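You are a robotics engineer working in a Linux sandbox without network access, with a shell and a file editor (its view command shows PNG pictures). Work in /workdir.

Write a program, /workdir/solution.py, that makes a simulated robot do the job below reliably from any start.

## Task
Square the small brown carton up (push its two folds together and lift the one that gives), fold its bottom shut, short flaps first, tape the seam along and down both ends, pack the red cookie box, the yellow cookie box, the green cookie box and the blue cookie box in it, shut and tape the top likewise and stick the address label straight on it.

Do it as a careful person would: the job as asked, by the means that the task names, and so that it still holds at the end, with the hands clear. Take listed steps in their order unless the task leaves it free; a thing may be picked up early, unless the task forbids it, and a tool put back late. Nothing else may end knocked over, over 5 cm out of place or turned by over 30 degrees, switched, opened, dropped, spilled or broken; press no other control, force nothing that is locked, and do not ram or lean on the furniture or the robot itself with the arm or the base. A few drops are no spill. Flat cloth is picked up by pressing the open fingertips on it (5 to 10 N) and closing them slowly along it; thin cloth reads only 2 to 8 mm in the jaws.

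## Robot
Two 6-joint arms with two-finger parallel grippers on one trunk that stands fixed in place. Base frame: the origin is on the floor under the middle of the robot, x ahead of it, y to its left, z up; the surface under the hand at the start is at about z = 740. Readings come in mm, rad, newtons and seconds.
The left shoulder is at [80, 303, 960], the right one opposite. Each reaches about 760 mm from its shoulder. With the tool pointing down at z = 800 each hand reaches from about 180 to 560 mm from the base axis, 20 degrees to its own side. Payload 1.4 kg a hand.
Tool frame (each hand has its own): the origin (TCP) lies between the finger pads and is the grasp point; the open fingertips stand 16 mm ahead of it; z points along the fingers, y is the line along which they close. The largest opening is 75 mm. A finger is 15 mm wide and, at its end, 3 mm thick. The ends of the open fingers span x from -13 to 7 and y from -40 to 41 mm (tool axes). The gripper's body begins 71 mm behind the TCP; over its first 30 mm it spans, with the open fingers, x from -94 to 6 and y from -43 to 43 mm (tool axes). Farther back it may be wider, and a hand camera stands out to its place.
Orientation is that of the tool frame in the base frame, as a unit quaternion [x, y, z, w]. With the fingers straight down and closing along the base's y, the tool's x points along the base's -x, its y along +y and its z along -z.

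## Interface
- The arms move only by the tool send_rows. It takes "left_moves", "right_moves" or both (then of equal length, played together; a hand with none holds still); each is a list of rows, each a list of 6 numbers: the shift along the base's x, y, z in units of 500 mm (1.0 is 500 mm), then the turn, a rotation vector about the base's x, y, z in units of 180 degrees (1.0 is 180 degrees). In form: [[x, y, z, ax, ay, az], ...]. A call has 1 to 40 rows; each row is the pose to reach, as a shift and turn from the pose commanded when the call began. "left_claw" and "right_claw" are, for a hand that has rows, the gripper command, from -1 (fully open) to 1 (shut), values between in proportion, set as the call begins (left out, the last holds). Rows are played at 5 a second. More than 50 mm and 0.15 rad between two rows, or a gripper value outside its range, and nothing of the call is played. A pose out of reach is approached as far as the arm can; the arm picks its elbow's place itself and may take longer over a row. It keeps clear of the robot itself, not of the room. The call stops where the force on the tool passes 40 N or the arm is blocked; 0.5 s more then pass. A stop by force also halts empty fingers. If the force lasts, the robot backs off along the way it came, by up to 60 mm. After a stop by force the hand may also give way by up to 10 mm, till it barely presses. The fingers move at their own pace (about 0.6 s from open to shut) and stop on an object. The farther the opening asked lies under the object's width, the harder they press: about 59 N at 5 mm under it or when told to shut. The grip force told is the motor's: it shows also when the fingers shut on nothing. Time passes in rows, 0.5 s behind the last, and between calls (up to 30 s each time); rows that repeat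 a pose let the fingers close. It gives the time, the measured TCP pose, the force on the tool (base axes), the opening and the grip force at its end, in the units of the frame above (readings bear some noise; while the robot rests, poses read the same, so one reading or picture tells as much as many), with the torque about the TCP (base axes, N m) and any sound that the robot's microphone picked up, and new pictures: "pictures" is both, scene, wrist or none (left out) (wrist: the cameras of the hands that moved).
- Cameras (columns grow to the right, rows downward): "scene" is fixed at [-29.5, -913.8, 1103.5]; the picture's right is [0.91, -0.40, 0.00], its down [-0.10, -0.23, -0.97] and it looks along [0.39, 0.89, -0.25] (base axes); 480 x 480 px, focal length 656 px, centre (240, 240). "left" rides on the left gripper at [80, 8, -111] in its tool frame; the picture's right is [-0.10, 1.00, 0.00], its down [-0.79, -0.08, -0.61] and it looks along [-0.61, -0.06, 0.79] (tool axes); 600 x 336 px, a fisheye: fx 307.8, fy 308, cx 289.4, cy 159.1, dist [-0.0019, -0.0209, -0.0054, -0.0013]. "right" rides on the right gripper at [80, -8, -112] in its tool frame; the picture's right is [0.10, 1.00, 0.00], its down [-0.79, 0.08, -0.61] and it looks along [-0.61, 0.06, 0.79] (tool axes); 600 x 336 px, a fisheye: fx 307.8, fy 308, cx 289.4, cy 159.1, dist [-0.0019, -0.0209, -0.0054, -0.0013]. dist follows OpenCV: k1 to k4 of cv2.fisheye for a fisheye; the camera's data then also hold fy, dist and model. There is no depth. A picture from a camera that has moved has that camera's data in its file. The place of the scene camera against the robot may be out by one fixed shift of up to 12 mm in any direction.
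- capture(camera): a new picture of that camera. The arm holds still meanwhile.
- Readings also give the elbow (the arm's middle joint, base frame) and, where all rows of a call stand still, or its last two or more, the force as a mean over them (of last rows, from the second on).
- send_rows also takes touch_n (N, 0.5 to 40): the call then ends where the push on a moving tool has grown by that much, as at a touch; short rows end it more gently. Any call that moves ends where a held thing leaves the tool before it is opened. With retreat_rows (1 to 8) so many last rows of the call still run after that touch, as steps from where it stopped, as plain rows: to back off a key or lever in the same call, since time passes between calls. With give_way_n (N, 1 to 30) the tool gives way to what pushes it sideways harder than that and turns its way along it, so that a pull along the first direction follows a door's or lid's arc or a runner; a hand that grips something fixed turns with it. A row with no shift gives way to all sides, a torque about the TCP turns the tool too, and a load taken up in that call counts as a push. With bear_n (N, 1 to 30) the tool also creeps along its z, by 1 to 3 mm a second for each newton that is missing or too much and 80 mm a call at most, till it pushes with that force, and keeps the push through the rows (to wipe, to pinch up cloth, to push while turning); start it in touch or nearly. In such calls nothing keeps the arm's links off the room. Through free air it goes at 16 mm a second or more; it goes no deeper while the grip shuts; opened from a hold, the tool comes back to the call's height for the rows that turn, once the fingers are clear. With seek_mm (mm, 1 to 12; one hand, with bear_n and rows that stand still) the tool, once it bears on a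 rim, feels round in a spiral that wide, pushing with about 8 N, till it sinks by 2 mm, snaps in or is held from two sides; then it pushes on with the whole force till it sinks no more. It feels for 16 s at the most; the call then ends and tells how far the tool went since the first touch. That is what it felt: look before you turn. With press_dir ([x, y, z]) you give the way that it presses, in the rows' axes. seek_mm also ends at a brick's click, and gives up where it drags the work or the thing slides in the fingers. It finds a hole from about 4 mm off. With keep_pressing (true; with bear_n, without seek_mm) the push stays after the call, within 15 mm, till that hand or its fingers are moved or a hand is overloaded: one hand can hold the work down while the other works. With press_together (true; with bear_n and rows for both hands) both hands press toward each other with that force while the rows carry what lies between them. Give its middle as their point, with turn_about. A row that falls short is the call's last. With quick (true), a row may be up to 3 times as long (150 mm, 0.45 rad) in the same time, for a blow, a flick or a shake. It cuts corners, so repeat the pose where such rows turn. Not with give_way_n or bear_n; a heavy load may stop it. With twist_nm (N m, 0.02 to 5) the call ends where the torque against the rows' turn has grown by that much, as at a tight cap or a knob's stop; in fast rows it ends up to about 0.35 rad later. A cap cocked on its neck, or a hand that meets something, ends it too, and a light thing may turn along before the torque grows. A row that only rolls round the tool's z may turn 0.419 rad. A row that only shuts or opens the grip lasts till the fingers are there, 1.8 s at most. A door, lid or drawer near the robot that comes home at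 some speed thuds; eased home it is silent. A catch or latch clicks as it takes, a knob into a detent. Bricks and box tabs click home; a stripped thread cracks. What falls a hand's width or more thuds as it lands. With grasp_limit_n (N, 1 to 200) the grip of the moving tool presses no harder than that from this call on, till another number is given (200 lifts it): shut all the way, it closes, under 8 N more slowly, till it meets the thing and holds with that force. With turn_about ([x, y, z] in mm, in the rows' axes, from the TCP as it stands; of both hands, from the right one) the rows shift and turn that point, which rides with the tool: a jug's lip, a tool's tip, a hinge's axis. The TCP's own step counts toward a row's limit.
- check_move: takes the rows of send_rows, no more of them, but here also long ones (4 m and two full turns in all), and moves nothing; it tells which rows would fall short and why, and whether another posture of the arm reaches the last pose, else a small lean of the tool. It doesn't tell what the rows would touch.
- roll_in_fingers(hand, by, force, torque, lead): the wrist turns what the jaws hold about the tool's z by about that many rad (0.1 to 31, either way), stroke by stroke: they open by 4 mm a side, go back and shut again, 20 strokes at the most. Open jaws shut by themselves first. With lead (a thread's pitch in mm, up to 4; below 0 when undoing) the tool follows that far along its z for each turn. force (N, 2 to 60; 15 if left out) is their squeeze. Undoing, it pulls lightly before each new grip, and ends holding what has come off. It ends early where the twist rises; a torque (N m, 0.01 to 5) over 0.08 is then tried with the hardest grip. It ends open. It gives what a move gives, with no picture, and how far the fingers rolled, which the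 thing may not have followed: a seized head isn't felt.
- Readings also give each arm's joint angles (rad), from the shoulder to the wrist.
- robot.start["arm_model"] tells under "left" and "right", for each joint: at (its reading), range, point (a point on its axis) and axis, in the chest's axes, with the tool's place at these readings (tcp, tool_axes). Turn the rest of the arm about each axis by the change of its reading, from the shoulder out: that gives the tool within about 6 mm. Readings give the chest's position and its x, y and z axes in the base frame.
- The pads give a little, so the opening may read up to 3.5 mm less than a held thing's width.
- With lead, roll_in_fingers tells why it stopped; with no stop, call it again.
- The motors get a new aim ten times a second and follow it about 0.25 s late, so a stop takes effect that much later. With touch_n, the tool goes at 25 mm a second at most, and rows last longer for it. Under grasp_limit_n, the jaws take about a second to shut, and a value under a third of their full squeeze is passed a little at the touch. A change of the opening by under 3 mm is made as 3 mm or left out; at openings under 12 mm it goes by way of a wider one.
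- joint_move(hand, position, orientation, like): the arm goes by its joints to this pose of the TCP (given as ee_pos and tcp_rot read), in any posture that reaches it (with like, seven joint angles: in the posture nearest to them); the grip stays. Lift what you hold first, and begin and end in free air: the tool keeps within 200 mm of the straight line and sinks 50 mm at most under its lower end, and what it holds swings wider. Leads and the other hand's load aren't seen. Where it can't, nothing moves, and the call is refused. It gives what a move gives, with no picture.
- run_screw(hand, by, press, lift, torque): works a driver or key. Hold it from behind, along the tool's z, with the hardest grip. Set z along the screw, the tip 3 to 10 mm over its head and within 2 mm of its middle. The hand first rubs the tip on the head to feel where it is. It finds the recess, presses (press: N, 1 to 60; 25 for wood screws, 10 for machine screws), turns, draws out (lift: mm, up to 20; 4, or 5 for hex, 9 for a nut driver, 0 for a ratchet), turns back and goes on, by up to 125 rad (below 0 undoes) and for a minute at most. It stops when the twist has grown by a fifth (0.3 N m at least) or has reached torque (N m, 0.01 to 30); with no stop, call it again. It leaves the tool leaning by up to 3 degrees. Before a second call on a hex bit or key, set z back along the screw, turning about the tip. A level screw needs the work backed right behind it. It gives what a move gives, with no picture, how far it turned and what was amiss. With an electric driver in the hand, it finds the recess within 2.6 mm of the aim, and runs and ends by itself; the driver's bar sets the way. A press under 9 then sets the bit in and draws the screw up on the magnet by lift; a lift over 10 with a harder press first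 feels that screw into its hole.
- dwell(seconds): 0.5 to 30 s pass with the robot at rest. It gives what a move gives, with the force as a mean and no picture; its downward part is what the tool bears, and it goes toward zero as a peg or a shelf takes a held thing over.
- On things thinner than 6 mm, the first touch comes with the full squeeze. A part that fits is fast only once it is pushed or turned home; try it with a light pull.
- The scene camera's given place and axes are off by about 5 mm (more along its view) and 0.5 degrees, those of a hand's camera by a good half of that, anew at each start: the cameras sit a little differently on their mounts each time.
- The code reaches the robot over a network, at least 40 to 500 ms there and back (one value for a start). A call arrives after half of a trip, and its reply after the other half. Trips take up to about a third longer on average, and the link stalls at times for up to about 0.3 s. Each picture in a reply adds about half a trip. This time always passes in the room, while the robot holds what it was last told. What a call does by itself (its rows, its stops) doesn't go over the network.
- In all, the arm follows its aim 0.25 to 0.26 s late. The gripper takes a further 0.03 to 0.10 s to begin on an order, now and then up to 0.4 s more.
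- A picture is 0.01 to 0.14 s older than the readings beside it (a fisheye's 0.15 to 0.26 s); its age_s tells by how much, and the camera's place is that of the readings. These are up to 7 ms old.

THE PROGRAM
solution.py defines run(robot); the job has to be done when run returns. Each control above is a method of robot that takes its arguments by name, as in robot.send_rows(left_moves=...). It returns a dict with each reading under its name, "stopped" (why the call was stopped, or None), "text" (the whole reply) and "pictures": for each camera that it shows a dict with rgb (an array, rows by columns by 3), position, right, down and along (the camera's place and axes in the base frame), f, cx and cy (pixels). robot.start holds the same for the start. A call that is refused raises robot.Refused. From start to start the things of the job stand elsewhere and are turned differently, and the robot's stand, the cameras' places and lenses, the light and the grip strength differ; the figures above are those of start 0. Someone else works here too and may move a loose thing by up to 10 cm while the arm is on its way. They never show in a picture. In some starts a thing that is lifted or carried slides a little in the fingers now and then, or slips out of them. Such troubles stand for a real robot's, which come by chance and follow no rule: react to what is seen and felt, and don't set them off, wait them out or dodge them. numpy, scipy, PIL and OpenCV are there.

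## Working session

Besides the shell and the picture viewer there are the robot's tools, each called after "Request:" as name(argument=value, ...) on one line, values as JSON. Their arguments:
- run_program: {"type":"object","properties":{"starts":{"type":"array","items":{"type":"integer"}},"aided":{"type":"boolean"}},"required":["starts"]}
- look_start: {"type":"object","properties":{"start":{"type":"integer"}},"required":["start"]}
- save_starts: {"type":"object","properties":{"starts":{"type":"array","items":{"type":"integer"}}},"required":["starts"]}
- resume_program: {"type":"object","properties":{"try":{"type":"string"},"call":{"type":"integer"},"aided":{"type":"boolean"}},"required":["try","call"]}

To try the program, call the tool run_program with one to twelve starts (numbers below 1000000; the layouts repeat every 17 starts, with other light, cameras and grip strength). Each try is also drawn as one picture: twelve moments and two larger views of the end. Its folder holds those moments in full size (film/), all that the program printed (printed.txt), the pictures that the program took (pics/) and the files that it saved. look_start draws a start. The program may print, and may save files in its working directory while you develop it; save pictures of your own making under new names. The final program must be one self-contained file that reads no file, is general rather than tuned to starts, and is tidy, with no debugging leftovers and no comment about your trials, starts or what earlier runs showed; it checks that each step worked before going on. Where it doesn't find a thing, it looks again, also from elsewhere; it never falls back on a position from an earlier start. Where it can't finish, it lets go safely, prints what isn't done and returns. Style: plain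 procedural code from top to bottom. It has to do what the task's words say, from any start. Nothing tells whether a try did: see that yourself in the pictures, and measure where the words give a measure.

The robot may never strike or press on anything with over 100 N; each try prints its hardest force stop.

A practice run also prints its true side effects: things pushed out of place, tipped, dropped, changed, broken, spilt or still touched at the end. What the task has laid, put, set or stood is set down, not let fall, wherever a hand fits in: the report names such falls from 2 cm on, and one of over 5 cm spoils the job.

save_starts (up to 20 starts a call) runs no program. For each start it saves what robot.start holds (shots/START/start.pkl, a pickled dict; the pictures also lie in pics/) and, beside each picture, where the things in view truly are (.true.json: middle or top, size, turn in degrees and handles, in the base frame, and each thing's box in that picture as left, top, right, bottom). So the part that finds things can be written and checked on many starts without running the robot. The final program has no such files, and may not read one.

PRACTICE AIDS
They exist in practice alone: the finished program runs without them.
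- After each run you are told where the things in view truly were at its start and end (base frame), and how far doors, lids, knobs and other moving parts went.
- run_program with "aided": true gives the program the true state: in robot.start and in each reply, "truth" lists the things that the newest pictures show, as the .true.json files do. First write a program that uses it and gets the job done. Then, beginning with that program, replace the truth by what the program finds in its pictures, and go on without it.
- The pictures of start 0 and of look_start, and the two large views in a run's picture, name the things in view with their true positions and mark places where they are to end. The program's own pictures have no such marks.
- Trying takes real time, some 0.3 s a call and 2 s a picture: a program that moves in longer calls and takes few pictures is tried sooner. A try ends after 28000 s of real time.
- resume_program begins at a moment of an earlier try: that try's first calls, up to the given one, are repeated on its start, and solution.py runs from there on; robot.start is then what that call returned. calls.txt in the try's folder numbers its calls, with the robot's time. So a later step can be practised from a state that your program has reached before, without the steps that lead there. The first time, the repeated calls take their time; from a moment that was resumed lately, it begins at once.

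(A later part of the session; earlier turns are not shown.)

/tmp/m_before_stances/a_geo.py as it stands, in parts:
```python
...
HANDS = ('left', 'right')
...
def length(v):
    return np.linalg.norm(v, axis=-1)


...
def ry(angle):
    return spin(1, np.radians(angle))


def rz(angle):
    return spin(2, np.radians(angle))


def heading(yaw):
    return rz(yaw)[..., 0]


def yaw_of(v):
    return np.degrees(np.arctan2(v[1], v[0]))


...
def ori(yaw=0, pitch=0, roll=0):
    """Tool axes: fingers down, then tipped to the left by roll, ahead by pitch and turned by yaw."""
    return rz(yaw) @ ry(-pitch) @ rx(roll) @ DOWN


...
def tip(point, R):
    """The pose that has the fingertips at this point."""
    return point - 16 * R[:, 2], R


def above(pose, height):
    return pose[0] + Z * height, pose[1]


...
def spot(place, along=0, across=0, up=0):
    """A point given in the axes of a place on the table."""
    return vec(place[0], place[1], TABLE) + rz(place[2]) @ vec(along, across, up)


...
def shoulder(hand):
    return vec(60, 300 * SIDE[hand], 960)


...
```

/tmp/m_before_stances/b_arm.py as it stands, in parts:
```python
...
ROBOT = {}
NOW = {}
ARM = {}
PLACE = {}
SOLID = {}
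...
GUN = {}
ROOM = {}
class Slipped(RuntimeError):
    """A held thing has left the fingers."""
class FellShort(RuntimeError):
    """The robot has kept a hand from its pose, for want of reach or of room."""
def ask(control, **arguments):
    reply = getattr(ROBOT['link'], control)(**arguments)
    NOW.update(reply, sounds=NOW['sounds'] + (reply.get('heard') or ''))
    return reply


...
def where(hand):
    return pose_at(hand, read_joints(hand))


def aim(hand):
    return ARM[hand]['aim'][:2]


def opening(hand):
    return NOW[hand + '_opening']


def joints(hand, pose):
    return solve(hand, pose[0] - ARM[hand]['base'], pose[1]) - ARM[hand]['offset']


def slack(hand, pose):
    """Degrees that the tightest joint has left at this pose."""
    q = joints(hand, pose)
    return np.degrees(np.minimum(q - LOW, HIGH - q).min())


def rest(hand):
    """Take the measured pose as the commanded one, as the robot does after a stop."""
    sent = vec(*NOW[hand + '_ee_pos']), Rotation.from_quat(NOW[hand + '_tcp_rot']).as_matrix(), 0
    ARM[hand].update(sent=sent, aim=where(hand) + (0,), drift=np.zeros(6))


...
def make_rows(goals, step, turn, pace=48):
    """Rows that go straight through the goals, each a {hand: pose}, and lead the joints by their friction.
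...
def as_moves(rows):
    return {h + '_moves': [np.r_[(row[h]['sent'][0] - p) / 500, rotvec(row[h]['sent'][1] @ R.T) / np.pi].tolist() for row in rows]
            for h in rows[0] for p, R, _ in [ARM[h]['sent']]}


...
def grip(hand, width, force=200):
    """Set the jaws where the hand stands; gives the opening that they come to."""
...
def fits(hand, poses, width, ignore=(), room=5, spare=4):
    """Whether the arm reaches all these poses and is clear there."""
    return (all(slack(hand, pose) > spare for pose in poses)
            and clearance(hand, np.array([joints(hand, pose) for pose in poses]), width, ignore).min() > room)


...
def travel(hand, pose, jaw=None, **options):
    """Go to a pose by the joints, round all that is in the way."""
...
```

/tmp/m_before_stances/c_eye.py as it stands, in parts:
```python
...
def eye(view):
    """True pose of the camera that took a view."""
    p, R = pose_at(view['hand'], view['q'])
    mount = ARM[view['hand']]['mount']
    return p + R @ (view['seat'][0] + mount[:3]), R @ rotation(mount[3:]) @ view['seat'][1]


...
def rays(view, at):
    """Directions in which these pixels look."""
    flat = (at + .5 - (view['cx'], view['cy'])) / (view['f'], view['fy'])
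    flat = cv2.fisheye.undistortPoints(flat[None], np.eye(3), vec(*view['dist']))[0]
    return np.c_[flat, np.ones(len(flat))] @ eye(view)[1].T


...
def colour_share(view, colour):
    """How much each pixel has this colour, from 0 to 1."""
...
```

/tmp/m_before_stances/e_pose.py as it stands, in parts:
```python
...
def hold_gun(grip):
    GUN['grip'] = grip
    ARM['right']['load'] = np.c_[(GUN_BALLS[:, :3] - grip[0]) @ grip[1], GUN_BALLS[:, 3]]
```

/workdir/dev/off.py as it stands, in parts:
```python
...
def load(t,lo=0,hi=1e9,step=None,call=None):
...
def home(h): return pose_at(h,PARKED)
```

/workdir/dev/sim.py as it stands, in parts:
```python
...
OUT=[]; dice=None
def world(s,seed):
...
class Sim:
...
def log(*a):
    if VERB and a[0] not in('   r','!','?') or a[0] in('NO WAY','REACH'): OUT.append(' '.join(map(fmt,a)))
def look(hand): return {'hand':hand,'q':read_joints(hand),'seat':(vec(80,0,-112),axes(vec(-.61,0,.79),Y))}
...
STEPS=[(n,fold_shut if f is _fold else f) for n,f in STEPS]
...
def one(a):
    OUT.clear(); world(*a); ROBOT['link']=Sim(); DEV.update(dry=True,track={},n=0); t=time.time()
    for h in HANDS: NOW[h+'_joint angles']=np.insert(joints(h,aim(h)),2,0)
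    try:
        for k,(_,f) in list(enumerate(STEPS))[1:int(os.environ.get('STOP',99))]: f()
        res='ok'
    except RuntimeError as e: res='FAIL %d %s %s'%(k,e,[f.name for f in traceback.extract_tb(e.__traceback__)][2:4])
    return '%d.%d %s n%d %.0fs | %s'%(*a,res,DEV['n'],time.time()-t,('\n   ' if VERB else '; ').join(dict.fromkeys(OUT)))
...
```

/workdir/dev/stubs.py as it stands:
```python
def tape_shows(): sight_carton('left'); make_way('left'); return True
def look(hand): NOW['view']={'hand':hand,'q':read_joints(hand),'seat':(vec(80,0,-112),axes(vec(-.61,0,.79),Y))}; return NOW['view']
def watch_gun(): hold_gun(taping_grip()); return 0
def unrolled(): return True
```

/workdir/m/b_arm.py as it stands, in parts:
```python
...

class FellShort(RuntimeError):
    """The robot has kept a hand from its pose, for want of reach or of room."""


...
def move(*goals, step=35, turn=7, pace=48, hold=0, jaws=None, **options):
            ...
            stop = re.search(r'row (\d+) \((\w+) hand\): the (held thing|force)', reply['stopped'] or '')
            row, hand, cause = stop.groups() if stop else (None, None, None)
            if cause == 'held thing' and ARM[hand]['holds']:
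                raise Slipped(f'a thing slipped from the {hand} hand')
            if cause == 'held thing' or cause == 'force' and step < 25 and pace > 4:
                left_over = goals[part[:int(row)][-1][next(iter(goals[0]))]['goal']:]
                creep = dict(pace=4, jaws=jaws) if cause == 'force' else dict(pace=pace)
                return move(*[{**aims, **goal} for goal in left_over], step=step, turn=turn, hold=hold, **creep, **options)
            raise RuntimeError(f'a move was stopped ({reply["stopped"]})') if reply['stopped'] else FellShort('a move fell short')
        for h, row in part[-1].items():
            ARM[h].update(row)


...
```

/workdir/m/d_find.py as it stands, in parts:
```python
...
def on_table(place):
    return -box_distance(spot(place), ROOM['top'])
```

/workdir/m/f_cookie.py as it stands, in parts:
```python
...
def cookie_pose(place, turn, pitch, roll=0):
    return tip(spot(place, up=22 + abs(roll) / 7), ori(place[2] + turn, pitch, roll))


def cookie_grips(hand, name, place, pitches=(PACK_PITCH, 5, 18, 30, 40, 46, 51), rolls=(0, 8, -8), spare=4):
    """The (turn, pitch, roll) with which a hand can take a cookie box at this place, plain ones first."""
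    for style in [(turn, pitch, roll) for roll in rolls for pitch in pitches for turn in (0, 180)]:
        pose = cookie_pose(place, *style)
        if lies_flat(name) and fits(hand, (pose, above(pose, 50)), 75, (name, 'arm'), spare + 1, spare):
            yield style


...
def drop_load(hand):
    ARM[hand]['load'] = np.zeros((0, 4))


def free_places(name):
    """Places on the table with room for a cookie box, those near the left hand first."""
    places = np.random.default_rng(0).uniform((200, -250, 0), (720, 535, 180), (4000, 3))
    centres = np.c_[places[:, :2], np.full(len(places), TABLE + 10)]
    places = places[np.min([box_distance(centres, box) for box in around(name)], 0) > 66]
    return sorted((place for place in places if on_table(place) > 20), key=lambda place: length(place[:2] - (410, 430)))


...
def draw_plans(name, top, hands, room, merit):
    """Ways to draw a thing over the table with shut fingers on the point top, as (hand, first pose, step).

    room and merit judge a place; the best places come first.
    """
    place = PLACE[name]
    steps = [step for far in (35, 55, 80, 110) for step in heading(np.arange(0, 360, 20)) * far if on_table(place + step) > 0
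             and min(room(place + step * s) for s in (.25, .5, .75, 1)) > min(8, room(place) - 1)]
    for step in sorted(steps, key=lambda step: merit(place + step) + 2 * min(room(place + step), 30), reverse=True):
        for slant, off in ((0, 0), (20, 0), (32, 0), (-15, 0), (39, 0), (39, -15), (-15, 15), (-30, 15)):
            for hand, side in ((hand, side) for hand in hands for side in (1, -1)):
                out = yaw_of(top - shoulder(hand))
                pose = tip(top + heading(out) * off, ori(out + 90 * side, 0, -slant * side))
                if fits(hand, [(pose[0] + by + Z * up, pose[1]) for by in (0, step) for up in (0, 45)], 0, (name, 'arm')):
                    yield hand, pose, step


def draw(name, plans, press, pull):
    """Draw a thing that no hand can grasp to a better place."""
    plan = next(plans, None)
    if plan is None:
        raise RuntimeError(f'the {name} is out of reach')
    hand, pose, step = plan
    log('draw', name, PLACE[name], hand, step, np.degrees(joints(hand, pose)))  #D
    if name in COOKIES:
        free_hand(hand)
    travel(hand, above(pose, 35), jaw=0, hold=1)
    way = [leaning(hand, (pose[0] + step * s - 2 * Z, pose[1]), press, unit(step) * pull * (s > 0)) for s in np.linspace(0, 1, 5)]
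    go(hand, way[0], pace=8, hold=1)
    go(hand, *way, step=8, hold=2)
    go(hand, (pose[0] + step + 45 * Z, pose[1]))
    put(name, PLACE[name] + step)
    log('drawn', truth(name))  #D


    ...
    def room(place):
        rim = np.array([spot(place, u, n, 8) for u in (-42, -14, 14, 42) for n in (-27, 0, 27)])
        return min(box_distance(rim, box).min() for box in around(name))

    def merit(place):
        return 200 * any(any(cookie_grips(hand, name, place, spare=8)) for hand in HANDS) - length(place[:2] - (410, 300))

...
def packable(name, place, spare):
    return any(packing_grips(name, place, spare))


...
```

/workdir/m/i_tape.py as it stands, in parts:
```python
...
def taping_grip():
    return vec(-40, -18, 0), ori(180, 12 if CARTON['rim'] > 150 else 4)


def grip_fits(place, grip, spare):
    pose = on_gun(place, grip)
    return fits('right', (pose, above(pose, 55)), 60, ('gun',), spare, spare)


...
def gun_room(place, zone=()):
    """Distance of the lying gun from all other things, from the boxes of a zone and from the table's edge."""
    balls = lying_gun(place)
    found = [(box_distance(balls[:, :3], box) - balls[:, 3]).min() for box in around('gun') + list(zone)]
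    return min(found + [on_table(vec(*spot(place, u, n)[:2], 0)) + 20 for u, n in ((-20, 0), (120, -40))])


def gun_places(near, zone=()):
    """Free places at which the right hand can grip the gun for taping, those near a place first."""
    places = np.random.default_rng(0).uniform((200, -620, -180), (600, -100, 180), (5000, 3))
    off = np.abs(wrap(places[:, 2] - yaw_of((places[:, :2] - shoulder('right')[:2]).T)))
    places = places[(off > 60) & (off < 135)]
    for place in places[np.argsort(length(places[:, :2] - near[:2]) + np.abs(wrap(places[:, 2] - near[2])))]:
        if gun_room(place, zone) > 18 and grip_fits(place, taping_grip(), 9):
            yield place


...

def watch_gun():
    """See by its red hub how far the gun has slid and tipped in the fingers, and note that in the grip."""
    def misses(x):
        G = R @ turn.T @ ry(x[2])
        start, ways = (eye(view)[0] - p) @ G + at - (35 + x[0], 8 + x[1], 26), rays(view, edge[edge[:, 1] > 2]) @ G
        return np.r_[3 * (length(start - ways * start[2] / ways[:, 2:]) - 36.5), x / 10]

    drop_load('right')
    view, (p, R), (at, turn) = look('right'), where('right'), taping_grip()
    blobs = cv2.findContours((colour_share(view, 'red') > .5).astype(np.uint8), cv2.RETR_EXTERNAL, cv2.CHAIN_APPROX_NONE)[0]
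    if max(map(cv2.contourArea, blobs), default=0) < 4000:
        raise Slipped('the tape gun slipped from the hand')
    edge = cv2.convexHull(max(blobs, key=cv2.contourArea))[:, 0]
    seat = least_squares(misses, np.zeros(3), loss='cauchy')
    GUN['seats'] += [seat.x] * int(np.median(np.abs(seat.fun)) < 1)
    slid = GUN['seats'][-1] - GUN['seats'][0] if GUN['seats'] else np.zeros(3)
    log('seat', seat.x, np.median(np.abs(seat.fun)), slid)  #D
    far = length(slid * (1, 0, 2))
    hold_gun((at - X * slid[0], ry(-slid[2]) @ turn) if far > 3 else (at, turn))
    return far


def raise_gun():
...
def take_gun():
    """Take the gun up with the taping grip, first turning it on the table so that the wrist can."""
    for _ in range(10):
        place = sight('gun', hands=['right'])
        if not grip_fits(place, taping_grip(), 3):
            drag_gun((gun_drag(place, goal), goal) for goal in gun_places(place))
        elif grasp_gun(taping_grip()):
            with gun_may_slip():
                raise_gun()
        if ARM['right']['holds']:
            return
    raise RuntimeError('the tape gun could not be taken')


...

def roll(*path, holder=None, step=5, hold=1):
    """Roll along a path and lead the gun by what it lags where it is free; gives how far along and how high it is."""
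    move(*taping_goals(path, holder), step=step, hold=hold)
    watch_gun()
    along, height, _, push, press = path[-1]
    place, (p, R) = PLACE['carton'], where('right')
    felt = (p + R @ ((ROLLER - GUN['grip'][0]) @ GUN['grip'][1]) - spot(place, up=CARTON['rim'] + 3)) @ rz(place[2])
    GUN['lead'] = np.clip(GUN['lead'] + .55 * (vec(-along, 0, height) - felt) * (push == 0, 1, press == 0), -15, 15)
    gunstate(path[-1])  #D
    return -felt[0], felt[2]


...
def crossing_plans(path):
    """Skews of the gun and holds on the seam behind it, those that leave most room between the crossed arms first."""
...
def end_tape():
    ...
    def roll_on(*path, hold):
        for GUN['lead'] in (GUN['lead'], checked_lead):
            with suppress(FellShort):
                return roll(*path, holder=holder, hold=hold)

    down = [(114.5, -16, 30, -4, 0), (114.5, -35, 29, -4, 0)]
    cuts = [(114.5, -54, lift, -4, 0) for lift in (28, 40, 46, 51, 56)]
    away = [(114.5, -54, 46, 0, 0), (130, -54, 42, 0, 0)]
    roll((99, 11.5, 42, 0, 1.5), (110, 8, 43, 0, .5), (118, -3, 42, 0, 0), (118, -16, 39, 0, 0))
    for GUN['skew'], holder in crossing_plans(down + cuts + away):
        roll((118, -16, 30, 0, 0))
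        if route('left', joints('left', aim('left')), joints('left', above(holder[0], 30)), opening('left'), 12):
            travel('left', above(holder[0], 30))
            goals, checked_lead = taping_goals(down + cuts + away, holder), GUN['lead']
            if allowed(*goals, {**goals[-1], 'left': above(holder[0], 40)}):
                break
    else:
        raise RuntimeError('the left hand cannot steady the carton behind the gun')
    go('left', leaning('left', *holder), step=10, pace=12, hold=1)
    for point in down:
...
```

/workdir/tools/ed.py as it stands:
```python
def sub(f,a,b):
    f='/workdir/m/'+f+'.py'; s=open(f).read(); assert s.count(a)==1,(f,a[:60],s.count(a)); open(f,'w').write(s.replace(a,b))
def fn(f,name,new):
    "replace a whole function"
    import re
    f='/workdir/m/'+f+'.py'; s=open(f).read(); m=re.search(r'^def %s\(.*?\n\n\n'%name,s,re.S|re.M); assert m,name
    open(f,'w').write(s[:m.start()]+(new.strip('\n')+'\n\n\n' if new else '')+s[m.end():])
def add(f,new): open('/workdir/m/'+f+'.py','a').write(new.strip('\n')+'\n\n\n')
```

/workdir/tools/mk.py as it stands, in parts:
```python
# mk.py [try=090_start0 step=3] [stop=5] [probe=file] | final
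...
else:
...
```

```bash
cd /workdir && python3 - <<'E'
exec(open('tools/ed.py').read())
fn('b_arm','move','''
def move(*goals, step=35, turn=7, pace=48, hold=0, leeway=15, jaws=None, **options):
    """Go straight through the goals, each a {hand: pose}; pace limits a row's length with its preload.

    Raises RuntimeError if the robot stops on the way. The move goes on where open fingers merely part from a thing
    or a row falls short within the leeway, and a careful move that meets too much force is tried once more at a creep.
    """
    for h in jaws or {}:
        ARM[h]['holds'] = False
    rows = make_rows(goals, step, turn, pace)
    rows += rows[-1:] * hold
    claws = {h + '_claw': float(1 - width / 37.5) for h, width in (jaws or {}).items()}
    while rows:
        reply = ask('send_rows', **as_moves(rows[:40]), **claws, **options)
        short = re.search(r'(\\w+) hand out of reach.*?row (\\d+)(.*)', reply['text'])
        stop = re.search(r'row (\\d+) \\((\\w+) hand\\): the (held thing|force|arm was blocked)', reply['stopped'] or '')
        if not (reply['stopped'] or short):
            for h, row in rows[:40][-1].items():
                ARM[h].update(row)
            del rows[:40]
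            continue
        aims = {h: ARM[h]['aim'] for h in HANDS}
        for h in HANDS if reply['stopped'] else rows[0]:
            rest(h)
        if not reply['stopped']:
            hand, number = short[1], int(short[2])
            for h, row in rows[number - 1].items():
                ARM[h]['aim'] = row['aim']
            ahead = [row[hand]['goal'] for row in rows[number:] if row[hand]['aim'] is not ARM[hand]['aim']]
            if length(where(hand)[0] - aim(hand)[0]) > leeway * (1 + step / 15 * bool(ahead)):
                rest(hand)
                raise FellShort(f'the {hand} hand fell short{short[3]}')
            goals = goals[ahead[0]:] if ahead else []
        elif stop and stop[3] == 'held thing' and ARM[stop[2]]['holds']:
            raise Slipped(f'a thing slipped from the {stop[2]} hand')
        elif stop and (stop[3] == 'held thing' or step < 25 and pace > 4):
            goals = [{**aims, **goal} for goal in goals[rows[:int(stop[1])][-1][next(iter(rows[0]))]['goal']:]]
            pace = pace if stop[3] == 'held thing' else 4
        else:
            raise RuntimeError(f'a move was stopped ({reply["stopped"]})')
        rows = make_rows(goals, step, turn, pace) if goals else []
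        rows += rows[-1:] * hold
''')
fn('i_tape','watch_gun','''
def watch_gun():
    """See by its red hub how far the gun has slid and tipped in the fingers, and note that in the grip."""
    def misses(x, edge):
        G = R @ turn.T @ ry(x[2])
        start, ways = (eye(view)[0] - p) @ G + at - (35 + x[0], 8 + x[1], 26), rays(view, edge[edge[:, 1] > 2]) @ G
        return np.r_[3 * (length(start - ways * start[2] / ways[:, 2:]) - 36.5), x / 10]

    drop_load('right')
    view, (p, R), (at, turn) = look('right'), where('right'), taping_grip()
    blobs = cv2.findContours((colour_share(view, 'red') > .5).astype(np.uint8), cv2.RETR_EXTERNAL, cv2.CHAIN_APPROX_NONE)[0]
    edges = [cv2.convexHull(blob)[:, 0] for blob in blobs if cv2.contourArea(blob) > 1500]
    if not edges or opening('right') < 12:
        raise Slipped('the tape gun slipped from the hand')
    seats = [least_squares(misses, np.zeros(3), loss='cauchy', args=[edge]) for edge in edges if edge[:, 1].min() < 3]
    GUN['seats'] += [seat.x for seat in seats if np.median(np.abs(seat.fun)) < 1]
    slid = GUN['seats'][-1] - np.clip(GUN['seats'][0], -5, 5) if GUN['seats'] else np.zeros(3)
    log('seat', *[(s.x, round(np.median(np.abs(s.fun)), 1)) for s in seats], slid)  #D
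    far = length(slid * (1, 0, 2))
    hold_gun((at - X * slid[0], ry(-slid[2]) @ turn) if far > 3 else (at, turn))
    return far
''')
sub('i_tape','''def roll(*path, holder=None, step=5, hold=1):''','''def roll(*path, holder=None, step=5, hold=1, **options):''')
sub('i_tape','''step=step, hold=hold)
    watch_gun()''','''step=step, hold=hold, **options)
    watch_gun()''')
sub('i_tape','''        for GUN['lead'] in (GUN['lead'], checked_lead):
            with suppress(FellShort):
                return roll(*path, holder=holder, hold=hold)
''','''        for GUN['lead'], press, leeway in ((GUN['lead'], holder[1], 0), (checked_lead, holder[1], 15), (checked_lead, 5, 15)):
            with suppress(Halted):
                return roll(*path, holder=(holder[0], press), hold=hold, leeway=leeway)
''')
sub('b_arm','''class FellShort(RuntimeError):
    """The robot has kept a hand from its pose, for want of reach or of room."""''','''class Halted(RuntimeError):
    """The robot has kept a hand from its pose, for too much force or too little room."""''')
sub('b_arm',"raise FellShort(","raise Halted(")
sub('b_arm',"""raise RuntimeError(f'a move was stopped""","""raise Halted(f'a move was stopped""")
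sub('b_arm',"Raises RuntimeError if the robot stops on the way. The move goes on where open fingers merely part from a thing","Raises Slipped or Halted if the robot stops on the way. It goes on where open fingers merely part from a thing")
E
grep -n FellShort m/*.py; V=1 python3 dev/sim.py "[4,9,10]" "[5]" | cut -c1-200 | grep -v "miss\|^   \(carton\|gun\|flat\|tube\|crack\|plans\|took\)" | head -70
```

```text
4.5 FAIL 9 the green is out of reach ['rearrange', 'draw_cookie'] n218 12s | carry yellow [510.3 217.9 63. ] left (0, -8, 0) [340.4 439.9 15.6]
   carry blue [625.2 -89.8 -171.1] right (180, 51, 0) [331.4 323.5 55.7]
   dragged gun [355.5 -344.5 56.3] None
   turn_over* r gun=1
   red None
   red None 1
   yellow None
   yellow None 1
   blue None
   blue None 1
9.5 FAIL 9 the green is out of reach ['rearrange', 'draw_cookie'] n218 15s | carry blue [469. 343.9 177.8] left (180, -8, 0) [448.2 441.1 97.9]
   carry red [451.3 129.1 -71.3] left (0, -8, 0) [336.9 531.1 167.9]
   dragged gun [366.5 -291.8 -64.7] None
   red None
   red None 1
   yellow None
   yellow None 1
   blue None
   blue None 1
10.5 FAIL 9 the blue is out of reach ['rearrange', 'draw_cookie'] n209 14s | carry yellow [345.3 298.8 49.5] left (0, -8, 0) [355.6 441.8 118.7]
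   dragged gun [260.8 -313.2 70.6] None
   red None
   red None 1
   yellow None
   yellow None 1
   green None
   green None 1
```

```bash
cd /workdir && cat > /tmp/a.py <<'E'
__name__='x'
exec(open('/workdir/dev/sim.py').read())
S={}
for a,n in (((4,5),'green'),((9,5),'green'),((10,5),'blue'),((7,6),'red'),((7,9),'yellow'),((13,8),'yellow')):
    one(a); S[a]=(n,pickle.dumps(STORES())); p=PLACE[n]; print(a,n,p,'radial',yaw_of(spot(p)-shoulder('left')).round(),length((spot(p)-shoulder('left'))[:2]).round(),'off',np.degrees(ARM['left']['offset']),'grips',list(cookie_grips('left',n,p))[:6],'handy',any(cookie_grips('left',n,p,rolls=(0,),spare=8)))
    fp=free_places(n); print('  free',len(fp),'packable',sum(packable(n,q,7) for q in fp[:400]),sum(packable(n,q,4) for q in fp[:400]))
pickle.dump(S,open('/tmp/S.pkl','wb'))
E
tools/o
```

```text
(4, 5) green [735.7 184.3 104.5] radial -10.0 686.0 off [-0.1 -0.2 -0.4 -2.8 -4.  -0.9] grips [] handy False
  free 2031 packable 358 366
(9, 5) green [175.  387.1  22.8] radial 37.0 144.0 off [ 0.6  0.2 -0.  -0.   2.9  0.7] grips [] handy False
  free 1670 packable 345 351
(10, 5) blue [ 298.5  521.8 -133. ] radial 43.0 326.0 off [-0.1  0.1 -0.3  1.7 -1.6 -0.7] grips [] handy False
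  free 1058 packable 366 372
(7, 6) red [175.2 413.2   8.2] radial 45.0 161.0 off [-0.3  0.  -0.2 -2.3  0.9  1.4] grips [] handy False
  free 1302 packable 330 338
(7, 9) yellow [172.6 256.8 154.6] radial -21.0 121.0 off [-0.3 -0.   0.3  0.1 -1.7 -2.4] grips [] handy False
  free 1128 packable 370 372
(13, 8) yellow [177.4 255.6  22.7] radial -21.0 126.0 off [ 0.3 -0.3 -0.1 -1.2 -0.7 -0.3] grips [] handy False
  free 1091 packable 368 374
```

```bash
cd /workdir; cat > /tmp/a.py <<'E'
__name__='x'
exec(open('/workdir/dev/sim.py').read())
S=pickle.load(open('/tmp/S.pkl','rb'))
def show(n):
    p=PLACE[n]; print(n,p,'on_table',on_table(p), ROOM['top'][0],ROOM['top'][2]); top=spot(p,up=38); out=yaw_of(top-shoulder('left'))
    for slant, off in ((0, 0), (20, 0), (-15, 0), (39, -15), (-30, 15)):
        print('  ',slant,[ (round(slack('left',pose)),why('left',joints('left',pose),0)) for side in (1,-1) for pose in [tip(top + heading(out) * off+3*Z, ori(out + 90 * side, 0, -slant * side))]])
    for pitch in (-30,-8,18,51):
        print('  grip',pitch,[ (round(slack('left',pose)),why('left',joints('left',pose),75)) for t in (0,180) for pose in [cookie_pose(p,t,pitch)]])
for a in ((10,5),(4,5),(7,6),(7,9)):
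    n,st=S[a]; st=pickle.loads(st)
    for k,v in STORES().items(): v.clear(); v.update(st[k])
    ARM['right']['aim']=home('right')+(0,); SOLID.pop(n); show(n)
E
tools/o
```

```text
blue [ 298.5  521.8 -133. ] on_table 28.778574269648857 [352.3  30.8 740. ] [ 242.4  520.  1000. ]
   0 [(35, {'wall': -39, 'table': 40}), (36, {'wall': -11, 'table': 40})]
   20 [(33, {'wall': -34, 'trunk': 32}), (33, {'wall': 3, 'table': 39})]
   -15 [(32, {'wall': -69, 'table': 39}), (32, {'wall': -35, 'table': 39})]
   39 [(10, {'wall': -51, 'trunk': -9}), (10, {'wall': -11, 'trunk': -3})]
   -30 [(9, {'wall': -104, 'table': 39}), (9, {'wall': -69, 'table': 39})]
  grip -30 [(-56, {'wall': -8, 'trunk': 6}), (9, {'wall': -91, 'table': 18})]
  grip -8 [(-56, {'wall': -2, 'trunk': 11}), (41, {'wall': -51, 'table': 20})]
  grip 18 [(-58, {'wall': -39, 'table': 19}), (44, {'wall': -12, 'trunk': 13})]
  grip 51 [(-60, {'wall': -85, 'table': 16}), (10, {'wall': -13, 'trunk': -1})]
green [735.7 184.3 104.5] on_table 64.46766931863291 [530.6 -37.8 740. ] [ 280.5  520.  1000. ]
   0 [(-14, {'table': 20, 'carton': 43}), (-14, {'table': 20, 'carton': 28})]
   20 [(-14, {'table': 31, 'carton': 83}), (-14, {'table': 31, 'carton': 81})]
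   -15 [(-14, {'carton': 15, 'table': 18}), (-14, {'carton': 7, 'table': 18})]
   39 [(8, {'table': 39, 'leaflet': 104}), (6, {'table': 39, 'carton': 62})]
   -30 [(-24, {'carton': -10, 'table': 23}), (-24, {'carton': -3, 'table': 23})]
  grip -30 [(-14, {'table': 16, 'carton': 98}), (-14, {'carton': -3, 'table': 15})]
  grip -8 [(-14, {'table': 9, 'carton': 76}), (-14, {'table': 5, 'carton': 15})]
  grip 18 [(-14, {'table': 2, 'carton': 51}), (-14, {'table': 5, 'carton': 53})]
  grip 51 [(-26, {'carton': 3, 'table': 12}), (-14, {'table': 13, 'carton': 94})]
red [175.2 413.2   8.2] on_table 106.70439365874071 [375.7  33.4 740. ] [ 274.7  520.  1000. ]
   0 [(20, {'wall': -65, 'trunk': -44}), (21, {'wall': -61, 'trunk': -19})]
   20 [(2, {'wall': -65, 'trunk': -52}), (3, {'wall': -67, 'trunk': -35})]
   -15 [(34, {'wall': -53, 'trunk': -43}), (35, {'wall': -35, 'trunk': -14})]
   39 [(-20, {'wall': -52, 'trunk': -51}), (-13, {'trunk': -47, 'table': -31})]
   -30 [(28, {'trunk': -26, 'wall': -23}), (28, {'wall': 0, 'trunk': 11})]
  grip -30 [(37, {'wall': -6, 'trunk': 7}), (-3, {'wall': -93, 'trunk': -62})]
  grip -8 [(33, {'wall': -26, 'trunk': -6}), (-7, {'wall': -62, 'trunk': -51})]
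  grip 18 [(11, {'trunk': -41, 'wall': -38}), (-30, {'wall': -53, 'trunk': -48})]
  grip 51 [(-6, {'wall': -91, 'trunk': -48}), (-47, {'trunk': -20, 'wall': 5})]
yellow [172.6 256.8 154.6] on_table 88.13396586592023 [369.7  -7.8 740. ] [ 260.3  520.  1000. ]
   0 [(11, {'trunk': -25, 'table': 30}), (11, {'trunk': -44, 'table': 32})]
   20 [(-5, {'trunk': -46, 'table': -30}), (-3, {'trunk': -52, 'table': -27})]
   -15 [(23, {'trunk': -14, 'table': 39}), (23, {'trunk': -40, 'carton': 30})]
   39 [(-7, {'trunk': -51, 'wall': -41}), (-7, {'trunk': -51, 'table': -36})]
   -30 [(35, {'carton': 3, 'trunk': 14}), (36, {'carton': -27, 'trunk': -14})]
  grip -30 [(-14, {'wall': -65, 'trunk': -62}), (43, {'carton': -39, 'trunk': -6})]
  grip -8 [(-57, {'trunk': -51, 'table': -48}), (23, {'trunk': -23, 'table': -12})]
  grip 18 [(-62, {'trunk': -48, 'table': 19}), (0, {'trunk': -41, 'table': 3})]
  grip 51 [(-63, {'trunk': -22, 'carton': -22}), (-109, {'trunk': -74, 'table': -59})]
```

```bash
cd /workdir && python3 - <<'E'
exec(open('tools/ed.py').read())
sub('f_cookie','''    for step in sorted(steps, key=lambda step: merit(place + step) + 2 * min(room(place + step), 30), reverse=True):
        for slant, off in ((0, 0), (20, 0), (32, 0), (-15, 0), (39, 0), (39, -15), (-15, 15), (-30, 15)):
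            for hand, side in ((hand, side) for hand in hands for side in (1, -1)):
                out = yaw_of(top - shoulder(hand))
                pose = tip(top + heading(out) * off, ori(out + 90 * side, 0, -slant * side))
                if fits(hand, [(pose[0] + by + Z * up, pose[1]) for by in (0, step) for up in (0, 45)], 0, (name, 'arm')):
                    yield hand, pose, step
''','''    starts = [(hand, tip(top + heading(out) * off, rz(out) @ ry(-slant) @ ori(turn * side))) for turn in (90, 50, 130, 15, 165)
              for slant, off in ((0, 0), (20, 0), (32, 0), (-15, 0), (39, 0), (39, -15), (-15, 15), (-30, 15))
              for hand in hands for out in [yaw_of(top - shoulder(hand))] for side in (1, -1)]
    starts = [(hand, pose) for hand, pose in starts if fits(hand, (pose, above(pose, 30)), 0, (name, 'arm'), 3, 3)]
    for step in sorted(steps, key=lambda step: merit(place + step) + 2 * min(room(place + step), 30), reverse=True):
        for hand, pose in starts:
            if fits(hand, [(pose[0] + step + Z * up, pose[1]) for up in (0, 45)], 0, (name, 'arm')):
                yield hand, pose, step
''')
sub('f_cookie',"travel(hand, above(pose, 35), jaw=0, hold=1)","travel(hand, above(pose, 30), jaw=0, hold=1)")
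E
cat > /tmp/a.py <<'E'
import os; os.environ['V']='1'
__name__='x'
exec(open('/workdir/dev/sim.py').read())
for a in ((4,5),(9,5),(10,5),(7,6),(7,9),(13,8)): r=one(a); print(r[:75].split('|')[0],[l.strip() for l in r.splitlines() if ' draw ' in l])
r=one((13,9)); print('\n'.join(l for l in r.splitlines() if 'gun' in l)[:1500]); print(np.degrees(ARM['right']['offset']),PLACE['label'])
r=one((15,2)); print(r[-400:]); print(PLACE['carton'],[np.degrees(ARM[h]['offset']) for h in HANDS])
E
tools/o
```

```text
4.5 ok n382 18s  ['draw green [735.7 184.3 104.5] left [-103.4 37.6 0. ] [6.2 77.6 35.7 31.1 91.7 88.1]']
9.5 ok n374 21s  ['draw green [175. 387.1 22.8] left [103.4 -37.6 0. ] [-45.4 32. 123.3 54.3 91. 42.6]']
10.5 ok n365 22s  ['draw blue [298.5 521.8 -133. ] left [55. -95.3 0. ] [-37.4 29.2 112.3 36.9 91.6 -43.9]']
7.6 ok n375 20s  ['draw red [175.2 413.2 8.2] left [103.4 -37.6 0. ] [-45.3 38.5 114. 60. 89.6 12.6]']
7.9 ok n373 22s  ['draw red [193.9 430.6 -83.3] left [84.3 -70.7 0. ] [-35.4 31.8 118.9 58.7 87.5 -80.2]', 'draw yellow [172.6 256.8 154.6] left [84.3 70.7 0. ] [12.8 12.4 143.7 38.4 93.9 44
13.8 FAIL 9 the yellow is out of reach ['rearrange', 'draw_cookie'] n221 14 []
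13.9 FAIL 5 the tape gun could not be taken [] n171 14s | carry green [388.4 308.6 73.4] left (0, -8, 0) [410.9 432.3 78.9]
   draw gun [302.5 -331.6 15.9] right [80. 0. 0.] [3. 6.7 138. 30.4 89.4 -82.3]
   draw gun [383. -329.5 15.9] right [-35. 0. 0.] [2.7 21.5 118.4 35.2 89.4 -84.6]
   draw gun [350.4 -328.8 14.8] right [35. 0. 0.] [3.1 15.6 126.7 32.8 89.4 -83.8]
   draw gun [385.7 -326.3 14.9] right [-35. 0. 0.] [3.2 21.9 117.7 35.4 89.4 -84.6]
   draw gun [351.7 -327.4 15.2] right [-6.1 34.5 0. ] [3.3 15.8 126.4 32.8 89.4 -83.8]
   draw gun [348.3 -292.4 15.2] right [-6.1 -34.5 0. ] [10.5 15. 127.5 32.6 89.4 -83.2]
   draw gun [341.7 -323.3 16.1] right [32.9 -12. 0. ] [4.4 13.9 129. 32.2 89.4 -83.4]
   draw gun [373.3 -335.4 15.5] right [-26.8 22.5 0. ] [1.7 19.8 120.8 34.5 89.4 -84.4]
   draw gun [341.1 -308.6 16. ] right [26.8 -22.5 0. ] [7.4 13.7 129.3 32.1 89.4 -83.2]
   draw gun [367. -331.4 14.8] right [-26.8 22.5 0. ] [2.4 18.6 122.5 33.9 89.4 -84.2]
[-0.1  0.1 -0.6  5.4  0.6  2. ] [ 342.2 -466.8    3.2]
 took red (0, -8, 0) 54 None
   red None
   red None 1
   took yellow (180, -8, 0) 54 None
   yellow None
   yellow None 1
   took green (0, -8, 0) 54 None
   green None
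   green None 1
   draw blue [643.6 217.5 86.2] left [-103.4 37.6 0. ] [3.2 53.9 70.2 27.7 87.9 84.8]
   drawn None
   took blue (0, -8, 0) 54 None
   blue None
   blue None 1
   plans [(15, 0), (13, 0), (11, -2), (10, 0), (9, 2)]
[411.9 -13.1 -87.3] [array([ 0.5, -0. , -0. ,  8.3,  0.6,  1. ]), array([-0.3, -0.3, -0.4,  4.2,  3.3,  0.3])]
```

```bash
cd /workdir && python3 - <<'E'
exec(open('tools/ed.py').read())
sub('i_tape','''def gun_places(near, zone=()):''','''def gun_places(near, zone=(), spare=9):''')
sub('i_tape','''gun_room(place, zone) > 18 and grip_fits(place, taping_grip(), 9)''','''gun_room(place, zone) > 2 * spare and grip_fits(place, taping_grip(), spare)''')
sub('i_tape','''goal) for goal in gun_places(place))''','''goal) for spare in (9, 5) for goal in gun_places(place, (), spare))''')
sub('i_tape','''    for GUN['skew'], holder in crossing_plans(down + cuts + away):''','''    plans = crossing_plans(down + cuts + away)
    for room, GUN['skew'], holder in [(room, *plan) for room in (12, 3) for plan in plans]:''')
sub('i_tape',"opening('left'), 12):","opening('left'), room):")
E
cat > /tmp/a.py <<'E'
import os; os.environ['V']='1'
__name__='x'
exec(open('/workdir/dev/sim.py').read())
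r=one((13,9)); print('\n'.join(l for l in r.splitlines() if 'gun' in l)[:500]); print([p for p in gun_places(PLACE['gun'])][:8], ROOM['top'],PLACE['carton'],PLACE['leaflet'])
r=one((15,2)); print(r[:100],r[-100:])
E
tools/o
```

```text
   draw gun [302.5 -331.6 15.9] right [80. 0. 0.] [3. 6.7 138. 30.4 89.4 -82.3]
   draw gun [383. -329.5 15.9] right [-35. 0. 0.] [2.7 21.5 118.4 35.2 89.4 -84.6]
   draw gun [350.4 -328.8 14.8] right [35. 0. 0.] [3.1 15.6 126.7 32.8 89.4 -83.8]
   draw gun [385.7 -326.3 14.9] right [-35. 0. 0.] [3.2 21.9 117.7 35.4 89.4 -84.6]
   draw gun [351.7 -327.4 15.2] right [-6.1 34.5 0. ] [3.3 15.8 126.4 32.8 89.4 -83.8]
   dragged gun [242.8 -297.6 81.9] None
   gun down [267.1 -283.7 -86.1] None
[array([ 267.1, -283.7,  -86.1]), array([ 287.3, -268.9,  -98.4]), array([ 306. , -272.3,  -96.8]), array([ 314.4, -264.7,  -88.1]), array([ 302.3, -293. , -109.5]), array([ 306.5, -282.3, -
       [ 0.,  1.,  0.],
       [ 0.,  0.,  1.]]), array([ 245.4,  520. , 1000. ])) [ 364.5   90.2 -124. ] [613.  -98.8   2. ]
15.2 ok n382 20s | carry yellow [461.8 207.6 -42. ] left (0, -8, 0) [405. 528.7 166.3]
   took yello one None
   laid None None
   pressed [0. 0. 0.] 1 None None
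   dragged gun [498.2 -239.6 22.1] None
```

```bash
cd /workdir
python3 dev/sim.py "[0,8]" "[3]"; python3 tools/mk.py
```

```text
0.3 ok n379 24s | 
8.3 ok n387 20s | roll r J4=0; roll r J4=-1
```

```bash
cd /workdir && cat > /tmp/a.py <<'E'
__name__='x'
exec(open('/workdir/dev/sim.py').read())
# inject shortfalls / stops to test the control flow of move()
class Sim2(Sim):
    k=0
    def send_rows(self,**a):
        r=Sim.send_rows(self,**a); Sim2.k+=1; h='left' if 'left_moves' in a else 'right'; n=len(a[h+'_moves'])
        if 'grasp_limit_n' in a: return r
        if Sim2.k%7==0: r['text']=f't: 3\n{h} hand out of reach, approached as far as the arm can: row {n} (row {n}: joint 4 at its end (1 is at the shoulder); short by 5.0 mm and 0.0 rad)\nright_ee_pos: 3'
        return r
Sim_=Sim
def one2(a):
    global Sim
    OUT.clear(); world(*a); ROBOT['link']=Sim2(); DEV.update(dry=True,track={},n=0)
    for h in HANDS: NOW[h+'_joint angles']=np.insert(joints(h,aim(h)),2,0)
    for k,(_,f) in list(enumerate(STEPS))[1:]: f()
    print('ok',DEV['n'])
one2((0,3))
E
tools/o; grep -rh -B3 -A2 "hand out of reach, approached" runs/00*/printed.txt | head -8 | cut -c1-200
```

```text
ok 380
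left_grasp_force: 0.1
left_joint angles: [-0.166, 0.182, 0.0, 1.429, 1.527, 1.566, -0.178]
left_elbow: [126.8, 311.1, 1220.1]
left hand out of reach, approached as far as the arm can: row 4 (row 4: joint 4 at its end (1 is at the shoulder); short by 5.0 mm and 0.0 rad)
right_ee_pos: [307.5, -44.9, 1011.7]
right_tcp_rot: [-0.112, 0.981, 0.022, 0.156]
--
right joints allow a turn about the tool's z of: [1.396, -2.793]
```

Request:
run_program(starts=[101,102,105,106,110,111,112,113,114,115,116,117], aided=true)

```text
start 101: the program ran to its end; ended at 591 s after 285 calls; force stops 0; side effects: post carton back bottom is still touched; post carton front bottom is still touched; picture: runs/147_start101/film.png
truly, at the start (base frame, mm): red cookie box middle [495.0, 415.0, 759.0], turned -148.0 degrees; small brown carton inside top [418.0, 87.0, 818.0], turned -95.0 degrees; yellow cookie box middle [644.0, 333.0, 759.0], turned -137.0 degrees; green cookie box middle [387.0, 268.0, 759.0], turned 102.0 degrees; blue cookie box middle [680.0, -14.0, 759.0], turned 97.0 degrees; address label middle [550.0, -449.0, 815.0], turned -94.0 degrees; small brown carton back bottom flap middle [362.0, -59.0, 750.0], turned to 0.0 degrees (shut 90.0, open 0.0); small brown carton right bottom flap middle [363.0, -84.0, 744.0], turned to -0.0 degrees (shut 90.0, open 0.0); small brown carton back wall middle [449.0, -66.0, 750.0], turned to 178.0 degrees (shut 90.0, open 0.0); small brown carton right wall middle [447.0, -92.0, 744.0], turned to 2.0 degrees (shut 90.0, open 0.0); small brown carton front bottom flap middle [375.0, 90.0, 741.0], turned to 0.0 degrees (shut 90.0, open 0.0); small brown carton left bottom flap middle [380.0, 115.0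, 748.0], turned to 0.0 degrees (shut 90.0, open 0.0); small brown carton left wall middle [464.0, 108.0, 748.0], turned to 2.0 degrees (shut 90.0, open 0.0); small brown carton back top flap middle [537.0, -74.0, 750.0], turned to 0.0 degrees (shut 90.0, open 0.0); small brown carton right top flap middle [532.0, -99.0, 744.0], turned to -0.0 degrees (shut 90.0, open 0.0); small brown carton front top flap middle [550.0, 76.0, 741.0], turned to 0.0 degrees (shut 90.0, open 0.0)
truly, at the end (base frame, mm): small brown carton middle [332.0, -21.0, 865.0], turned -91.0 degrees; red cookie box middle [495.0, 415.0, 759.0], turned -148.0 degrees; small brown carton inside top [408.0, -22.0, 910.0], turned -91.0 degrees; yellow cookie box middle [644.0, 333.0, 759.0], turned -137.0 degrees; blue cookie box middle [400.0, 342.0, 759.0], turned 124.0 degrees; address label middle [550.0, -449.0, 815.0], turned -94.0 degrees; small brown carton left bottom flap middle [408.0, 38.0, 912.0], turned to 89.8 degrees (shut 90.0, open 0.0); small brown carton front bottom flap middle [370.0, -22.0, 917.0], turned to 87.0 degrees (shut 90.0, open 0.0); small brown carton back bottom flap middle [447.0, -30.0, 919.0], turned to 84.6 degrees (shut 90.0, open 0.0); small brown carton left wall middle [411.0, 76.0, 865.0], turned to 87.4 degrees (shut 90.0, open 0.0); small brown carton back wall middle [485.0, -31.0, 865.0], turned to 92.6 degrees (shut 90.0, open 0.0); small brown carton right bottom flap middle [409.0, -89.0, 912.0], turned to 89.6 degrees (shut 90.0, open 0.0); label feeder middle [576.0, -451.0, 777.0], turned -94.0 degrees; red tape gun middle [483.0, -370.0, 806.0], turned 112.0 degrees; small brown carton left top flap middle [411.0, 76.0, 781.0], turned to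 0.0 degrees (shut 90.0, open 0.0); small brown carton right wall middle [406.0, -127.0, 865.0], turned to 87.4 degrees (shut 90.0, open 0.0)
truly, parts that move: small brown carton back bottom flap turns from 90 (shut) to 0 (open) degrees: 0 at the start, -10.5 to 88.9 on the way, 84.6 at the end; small brown carton right bottom flap turns from 90 (shut) to 0 (open) degrees: -0 at the start, -0 to 151 on the way, 89.6 at the end; small brown carton back wall turns from 90 (shut) to 0 (open) degrees: 178 at the start, 45 to 178 on the way, 92.6 at the end; small brown carton right wall turns from 90 (shut) to 0 (open) degrees: 2 at the start, 2 to 135 on the way, 87.4 at the end; small brown carton front bottom flap turns from 90 (shut) to 0 (open) degrees: 0 at the start, 0 to 90.3 on the way, 87 at the end; small brown carton left bottom flap turns from 90 (shut) to 0 (open) degrees: 0 at the start, -0.6 to 151.7 on the way, 89.8 at the end; small brown carton left wall turns from 90 (shut) to 0 (open) degrees: 2 at the start, 2 to 135 on the way, 87.4 at the end; small brown carton back top flap turns from 90 (shut) to 0 (open) degrees: 0 at the start, -0.1 to 2.9 on the way, 2.8 at the end
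FAIL 5 # 285 the gun was not found

start 102: the program ran to its end; ended at 1072 s after 549 calls; force stops 0; side effects: none; picture: runs/147_start102/film.png
truly, at the start (base frame, mm): small brown carton middle [350.0, 84.0, 741.0], turned -99.0 degrees; red cookie box middle [305.0, 311.0, 759.0], turned -77.0 degrees; small brown carton inside top [306.0, 91.0, 818.0], turned -99.0 degrees; yellow cookie box middle [413.0, 425.0, 759.0], turned -144.0 degrees; green cookie box middle [437.0, 292.0, 759.0], turned -54.0 degrees; blue cookie box middle [534.0, 454.0, 759.0], turned 179.0 degrees; address label middle [371.0, -434.0, 815.0], turned -90.0 degrees; small brown carton front bottom flap middle [263.0, 98.0, 741.0], turned to 0.0 degrees (shut 90.0, open 0.0); small brown carton back bottom flap middle [239.0, -50.0, 750.0], turned to 0.0 degrees (shut 90.0, open 0.0); small brown carton left bottom flap middle [271.0, 122.0, 748.0], turned to 0.0 degrees (shut 90.0, open 0.0); small brown carton back wall middle [326.0, -64.0, 750.0], turned to 178.0 degrees (shut 90.0, open 0.0); small brown carton left wall middle [354.0, 108.0, 748.0], turned to 2.0 degrees (shut 90.0, open 0.0); small brown carton left top flap middle [437.0, 95.0, 748.0], turned to 0.0 degrees (shut 90.0, open 0.0); small brown carton front top flap middle [437.0, 70.0, 741.0], turned to 0.0 degrees (shut 90.0, open 0.0); small brown carton back top flap middle [413.0, -78.0, 750.0], turned to 0.0 degrees (shut 90.0, open 0.0); red tape gun middle [444.0, -260.0, 769.0], turned 20.0 degrees
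truly, at the end (base frame, mm): small brown carton middle [488.0, -18.0, 791.0], turned -89.0 degrees; address label middle [380.0, -21.0, 843.0], turned 1.0 degrees; small brown carton left top flap middle [411.0, 41.0, 838.0], turned to 90.0 degrees (shut 90.0, open 0.0); small brown carton right top flap middle [411.0, -86.0, 838.0], turned to 90.0 degrees (shut 90.0, open 0.0); small brown carton back top flap middle [373.0, -25.0, 841.0], turned to 90.3 degrees (shut 90.0, open 0.0)
truly, parts that move: small brown carton front bottom flap turns from 90 (shut) to 0 (open) degrees: 0 at the start, 0 to 90.3 on the way, 90 at the end; small brown carton back bottom flap turns from 90 (shut) to 0 (open) degrees: 0 at the start, -8.4 to 90.3 on the way, 90 at the end; small brown carton left bottom flap turns from 90 (shut) to 0 (open) degrees: 0 at the start, -0.5 to 151.6 on the way, 89.7 at the end; small brown carton back wall turns from 90 (shut) to 0 (open) degrees: 178 at the start, 45 to 178 on the way, 91.9 at the end; small brown carton left wall turns from 90 (shut) to 0 (open) degrees: 2 at the start, 2 to 135 on the way, 88.1 at the end; small brown carton left top flap turns from 90 (shut) to 0 (open) degrees: 0 at the start, 0 to 134.4 on the way, 90 at the end; small brown carton front top flap turns from 90 (shut) to 0 (open) degrees: 0 at the start, -6.2 to 90.2 on the way, 90.2 at the end; small brown carton back top flap turns from 90 (shut) to 0 (open) degrees: 0 at the start, -0.8 to 90.3 on the way, 90.3 at the end
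OK to 16 # 549

start 105: the program ran to its end; ended at 942 s after 446 calls; force stops 0; side effects: post carton back top is still touched; post carton front top is still touched; tape gun is still touched; picture: runs/147_start105/film.png
truly, at the start (base frame, mm): small brown carton middle [326.0, 75.0, 741.0], turned -86.0 degrees; red cookie box middle [322.0, 368.0, 759.0], turned -81.0 degrees; small brown carton inside top [281.0, 72.0, 818.0], turned -86.0 degrees; yellow cookie box middle [338.0, 258.0, 759.0], turned -169.0 degrees; green cookie box middle [434.0, 375.0, 759.0], turned -44.0 degrees; blue cookie box middle [499.0, 221.0, 759.0], turned -153.0 degrees; address label middle [442.0, -398.0, 815.0], turned -86.0 degrees; small brown carton back bottom flap middle [248.0, -80.0, 750.0], turned to 0.0 degrees (shut 90.0, open 0.0); small brown carton back wall middle [336.0, -75.0, 750.0], turned to 178.0 degrees (shut 90.0, open 0.0); small brown carton front bottom flap middle [238.0, 69.0, 741.0], turned to 0.0 degrees (shut 90.0, open 0.0); small brown carton left bottom flap middle [240.0, 95.0, 748.0], turned to 0.0 degrees (shut 90.0, open 0.0); small brown carton left wall middle [324.0, 100.0, 748.0], turned to 2.0 degrees (shut 90.0, open 0.0); small brown carton back top flap middle [423.0, -69.0, 750.0], turned to 0.0 degrees (shut 90.0, open 0.0); small brown carton front top flap middle [414.0, 81.0, 741.0], turned to 0.0 degrees (shut 90.0, open 0.0); small brown carton left top flap middle [409.0, 106.0, 748.0], turned to 0.0 degrees (shut 90.0, open 0.0); red tape gun middle [358.0, -280.0, 769.0], turned 14.0 degrees
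truly, at the end (base frame, mm): small brown carton middle [488.0, -13.0, 791.0], turned -87.0 degrees; red cookie box middle [381.0, 33.0, 765.0], turned 89.0 degrees; small brown carton inside top [411.0, -17.0, 747.0], turned -87.0 degrees; yellow cookie box middle [455.0, 30.0, 765.0], turned 92.0 degrees; green cookie box middle [385.0, -72.0, 765.0], turned 97.0 degrees; blue cookie box middle [461.0, -65.0, 765.0], turned -87.0 degrees; address label middle [442.0, -398.0, 815.0], turned -86.0 degrees; small brown carton left top flap middle [409.0, 44.0, 838.0], turned to 90.0 degrees (shut 90.0, open 0.0); red tape gun middle [426.0, -175.0, 984.0], turned -44.0 degrees; small brown carton front top flap middle [450.0, -15.0, 844.0], turned to 86.3 degrees (shut 90.0, open 0.0); small brown carton left wall middle [406.0, 82.0, 791.0], turned to 88.0 degrees (shut 90.0, open 0.0); small brown carton back top flap middle [373.0, -24.0, 841.0], turned to 90.3 degrees (shut 90.0, open 0.0); small brown carton left bottom flap middle [409.0, 44.0, 745.0], turned to 89.7 degrees (shut 90.0, open 0.0); small brown carton back wall middle [335.0, -26.0, 791.0], turned to 92.0 degrees (shut 90.0, open 0.0); small brown carton right top flap middle [413.0, -83.0, 838.0], turned to 90.0 degrees (shut 90.0, open 0.0); small brown carton front bottom flap middle [450.0, -15.0, 741.0], turned to 90.0 degrees (shut 90.0, open 0.0)
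truly, parts that move: small brown carton back bottom flap turns from 90 (shut) to 0 (open) degrees: 0 at the start, -8 to 90 on the way, 90 at the end; small brown carton back wall turns from 90 (shut) to 0 (open) degrees: 178 at the start, 45 to 178 on the way, 92 at the end; small brown carton front bottom flap turns from 90 (shut) to 0 (open) degrees: 0 at the start, 0 to 90.3 on the way, 90 at the end; small brown carton left bottom flap turns from 90 (shut) to 0 (open) degrees: 0 at the start, -0.8 to 152.3 on the way, 89.7 at the end; small brown carton left wall turns from 90 (shut) to 0 (open) degrees: 2 at the start, 2 to 135 on the way, 88 at the end; small brown carton back top flap turns from 90 (shut) to 0 (open) degrees: 0 at the start, -0.3 to 90.3 on the way, 90.3 at the end; small brown carton front top flap turns from 90 (shut) to 0 (open) degrees: 0 at the start, -6.5 to 86.3 on the way, 86.3 at the end; small brown carton left top flap turns from 90 (shut) to 0 (open) degrees: 0 at the start, 0 to 134.4 on the way, 90 at the end
FAIL 12 # 446 the right hand fell short (row 1: joint 4 at its end (1 is at the shoulder); short by 10.0 mm and 0.

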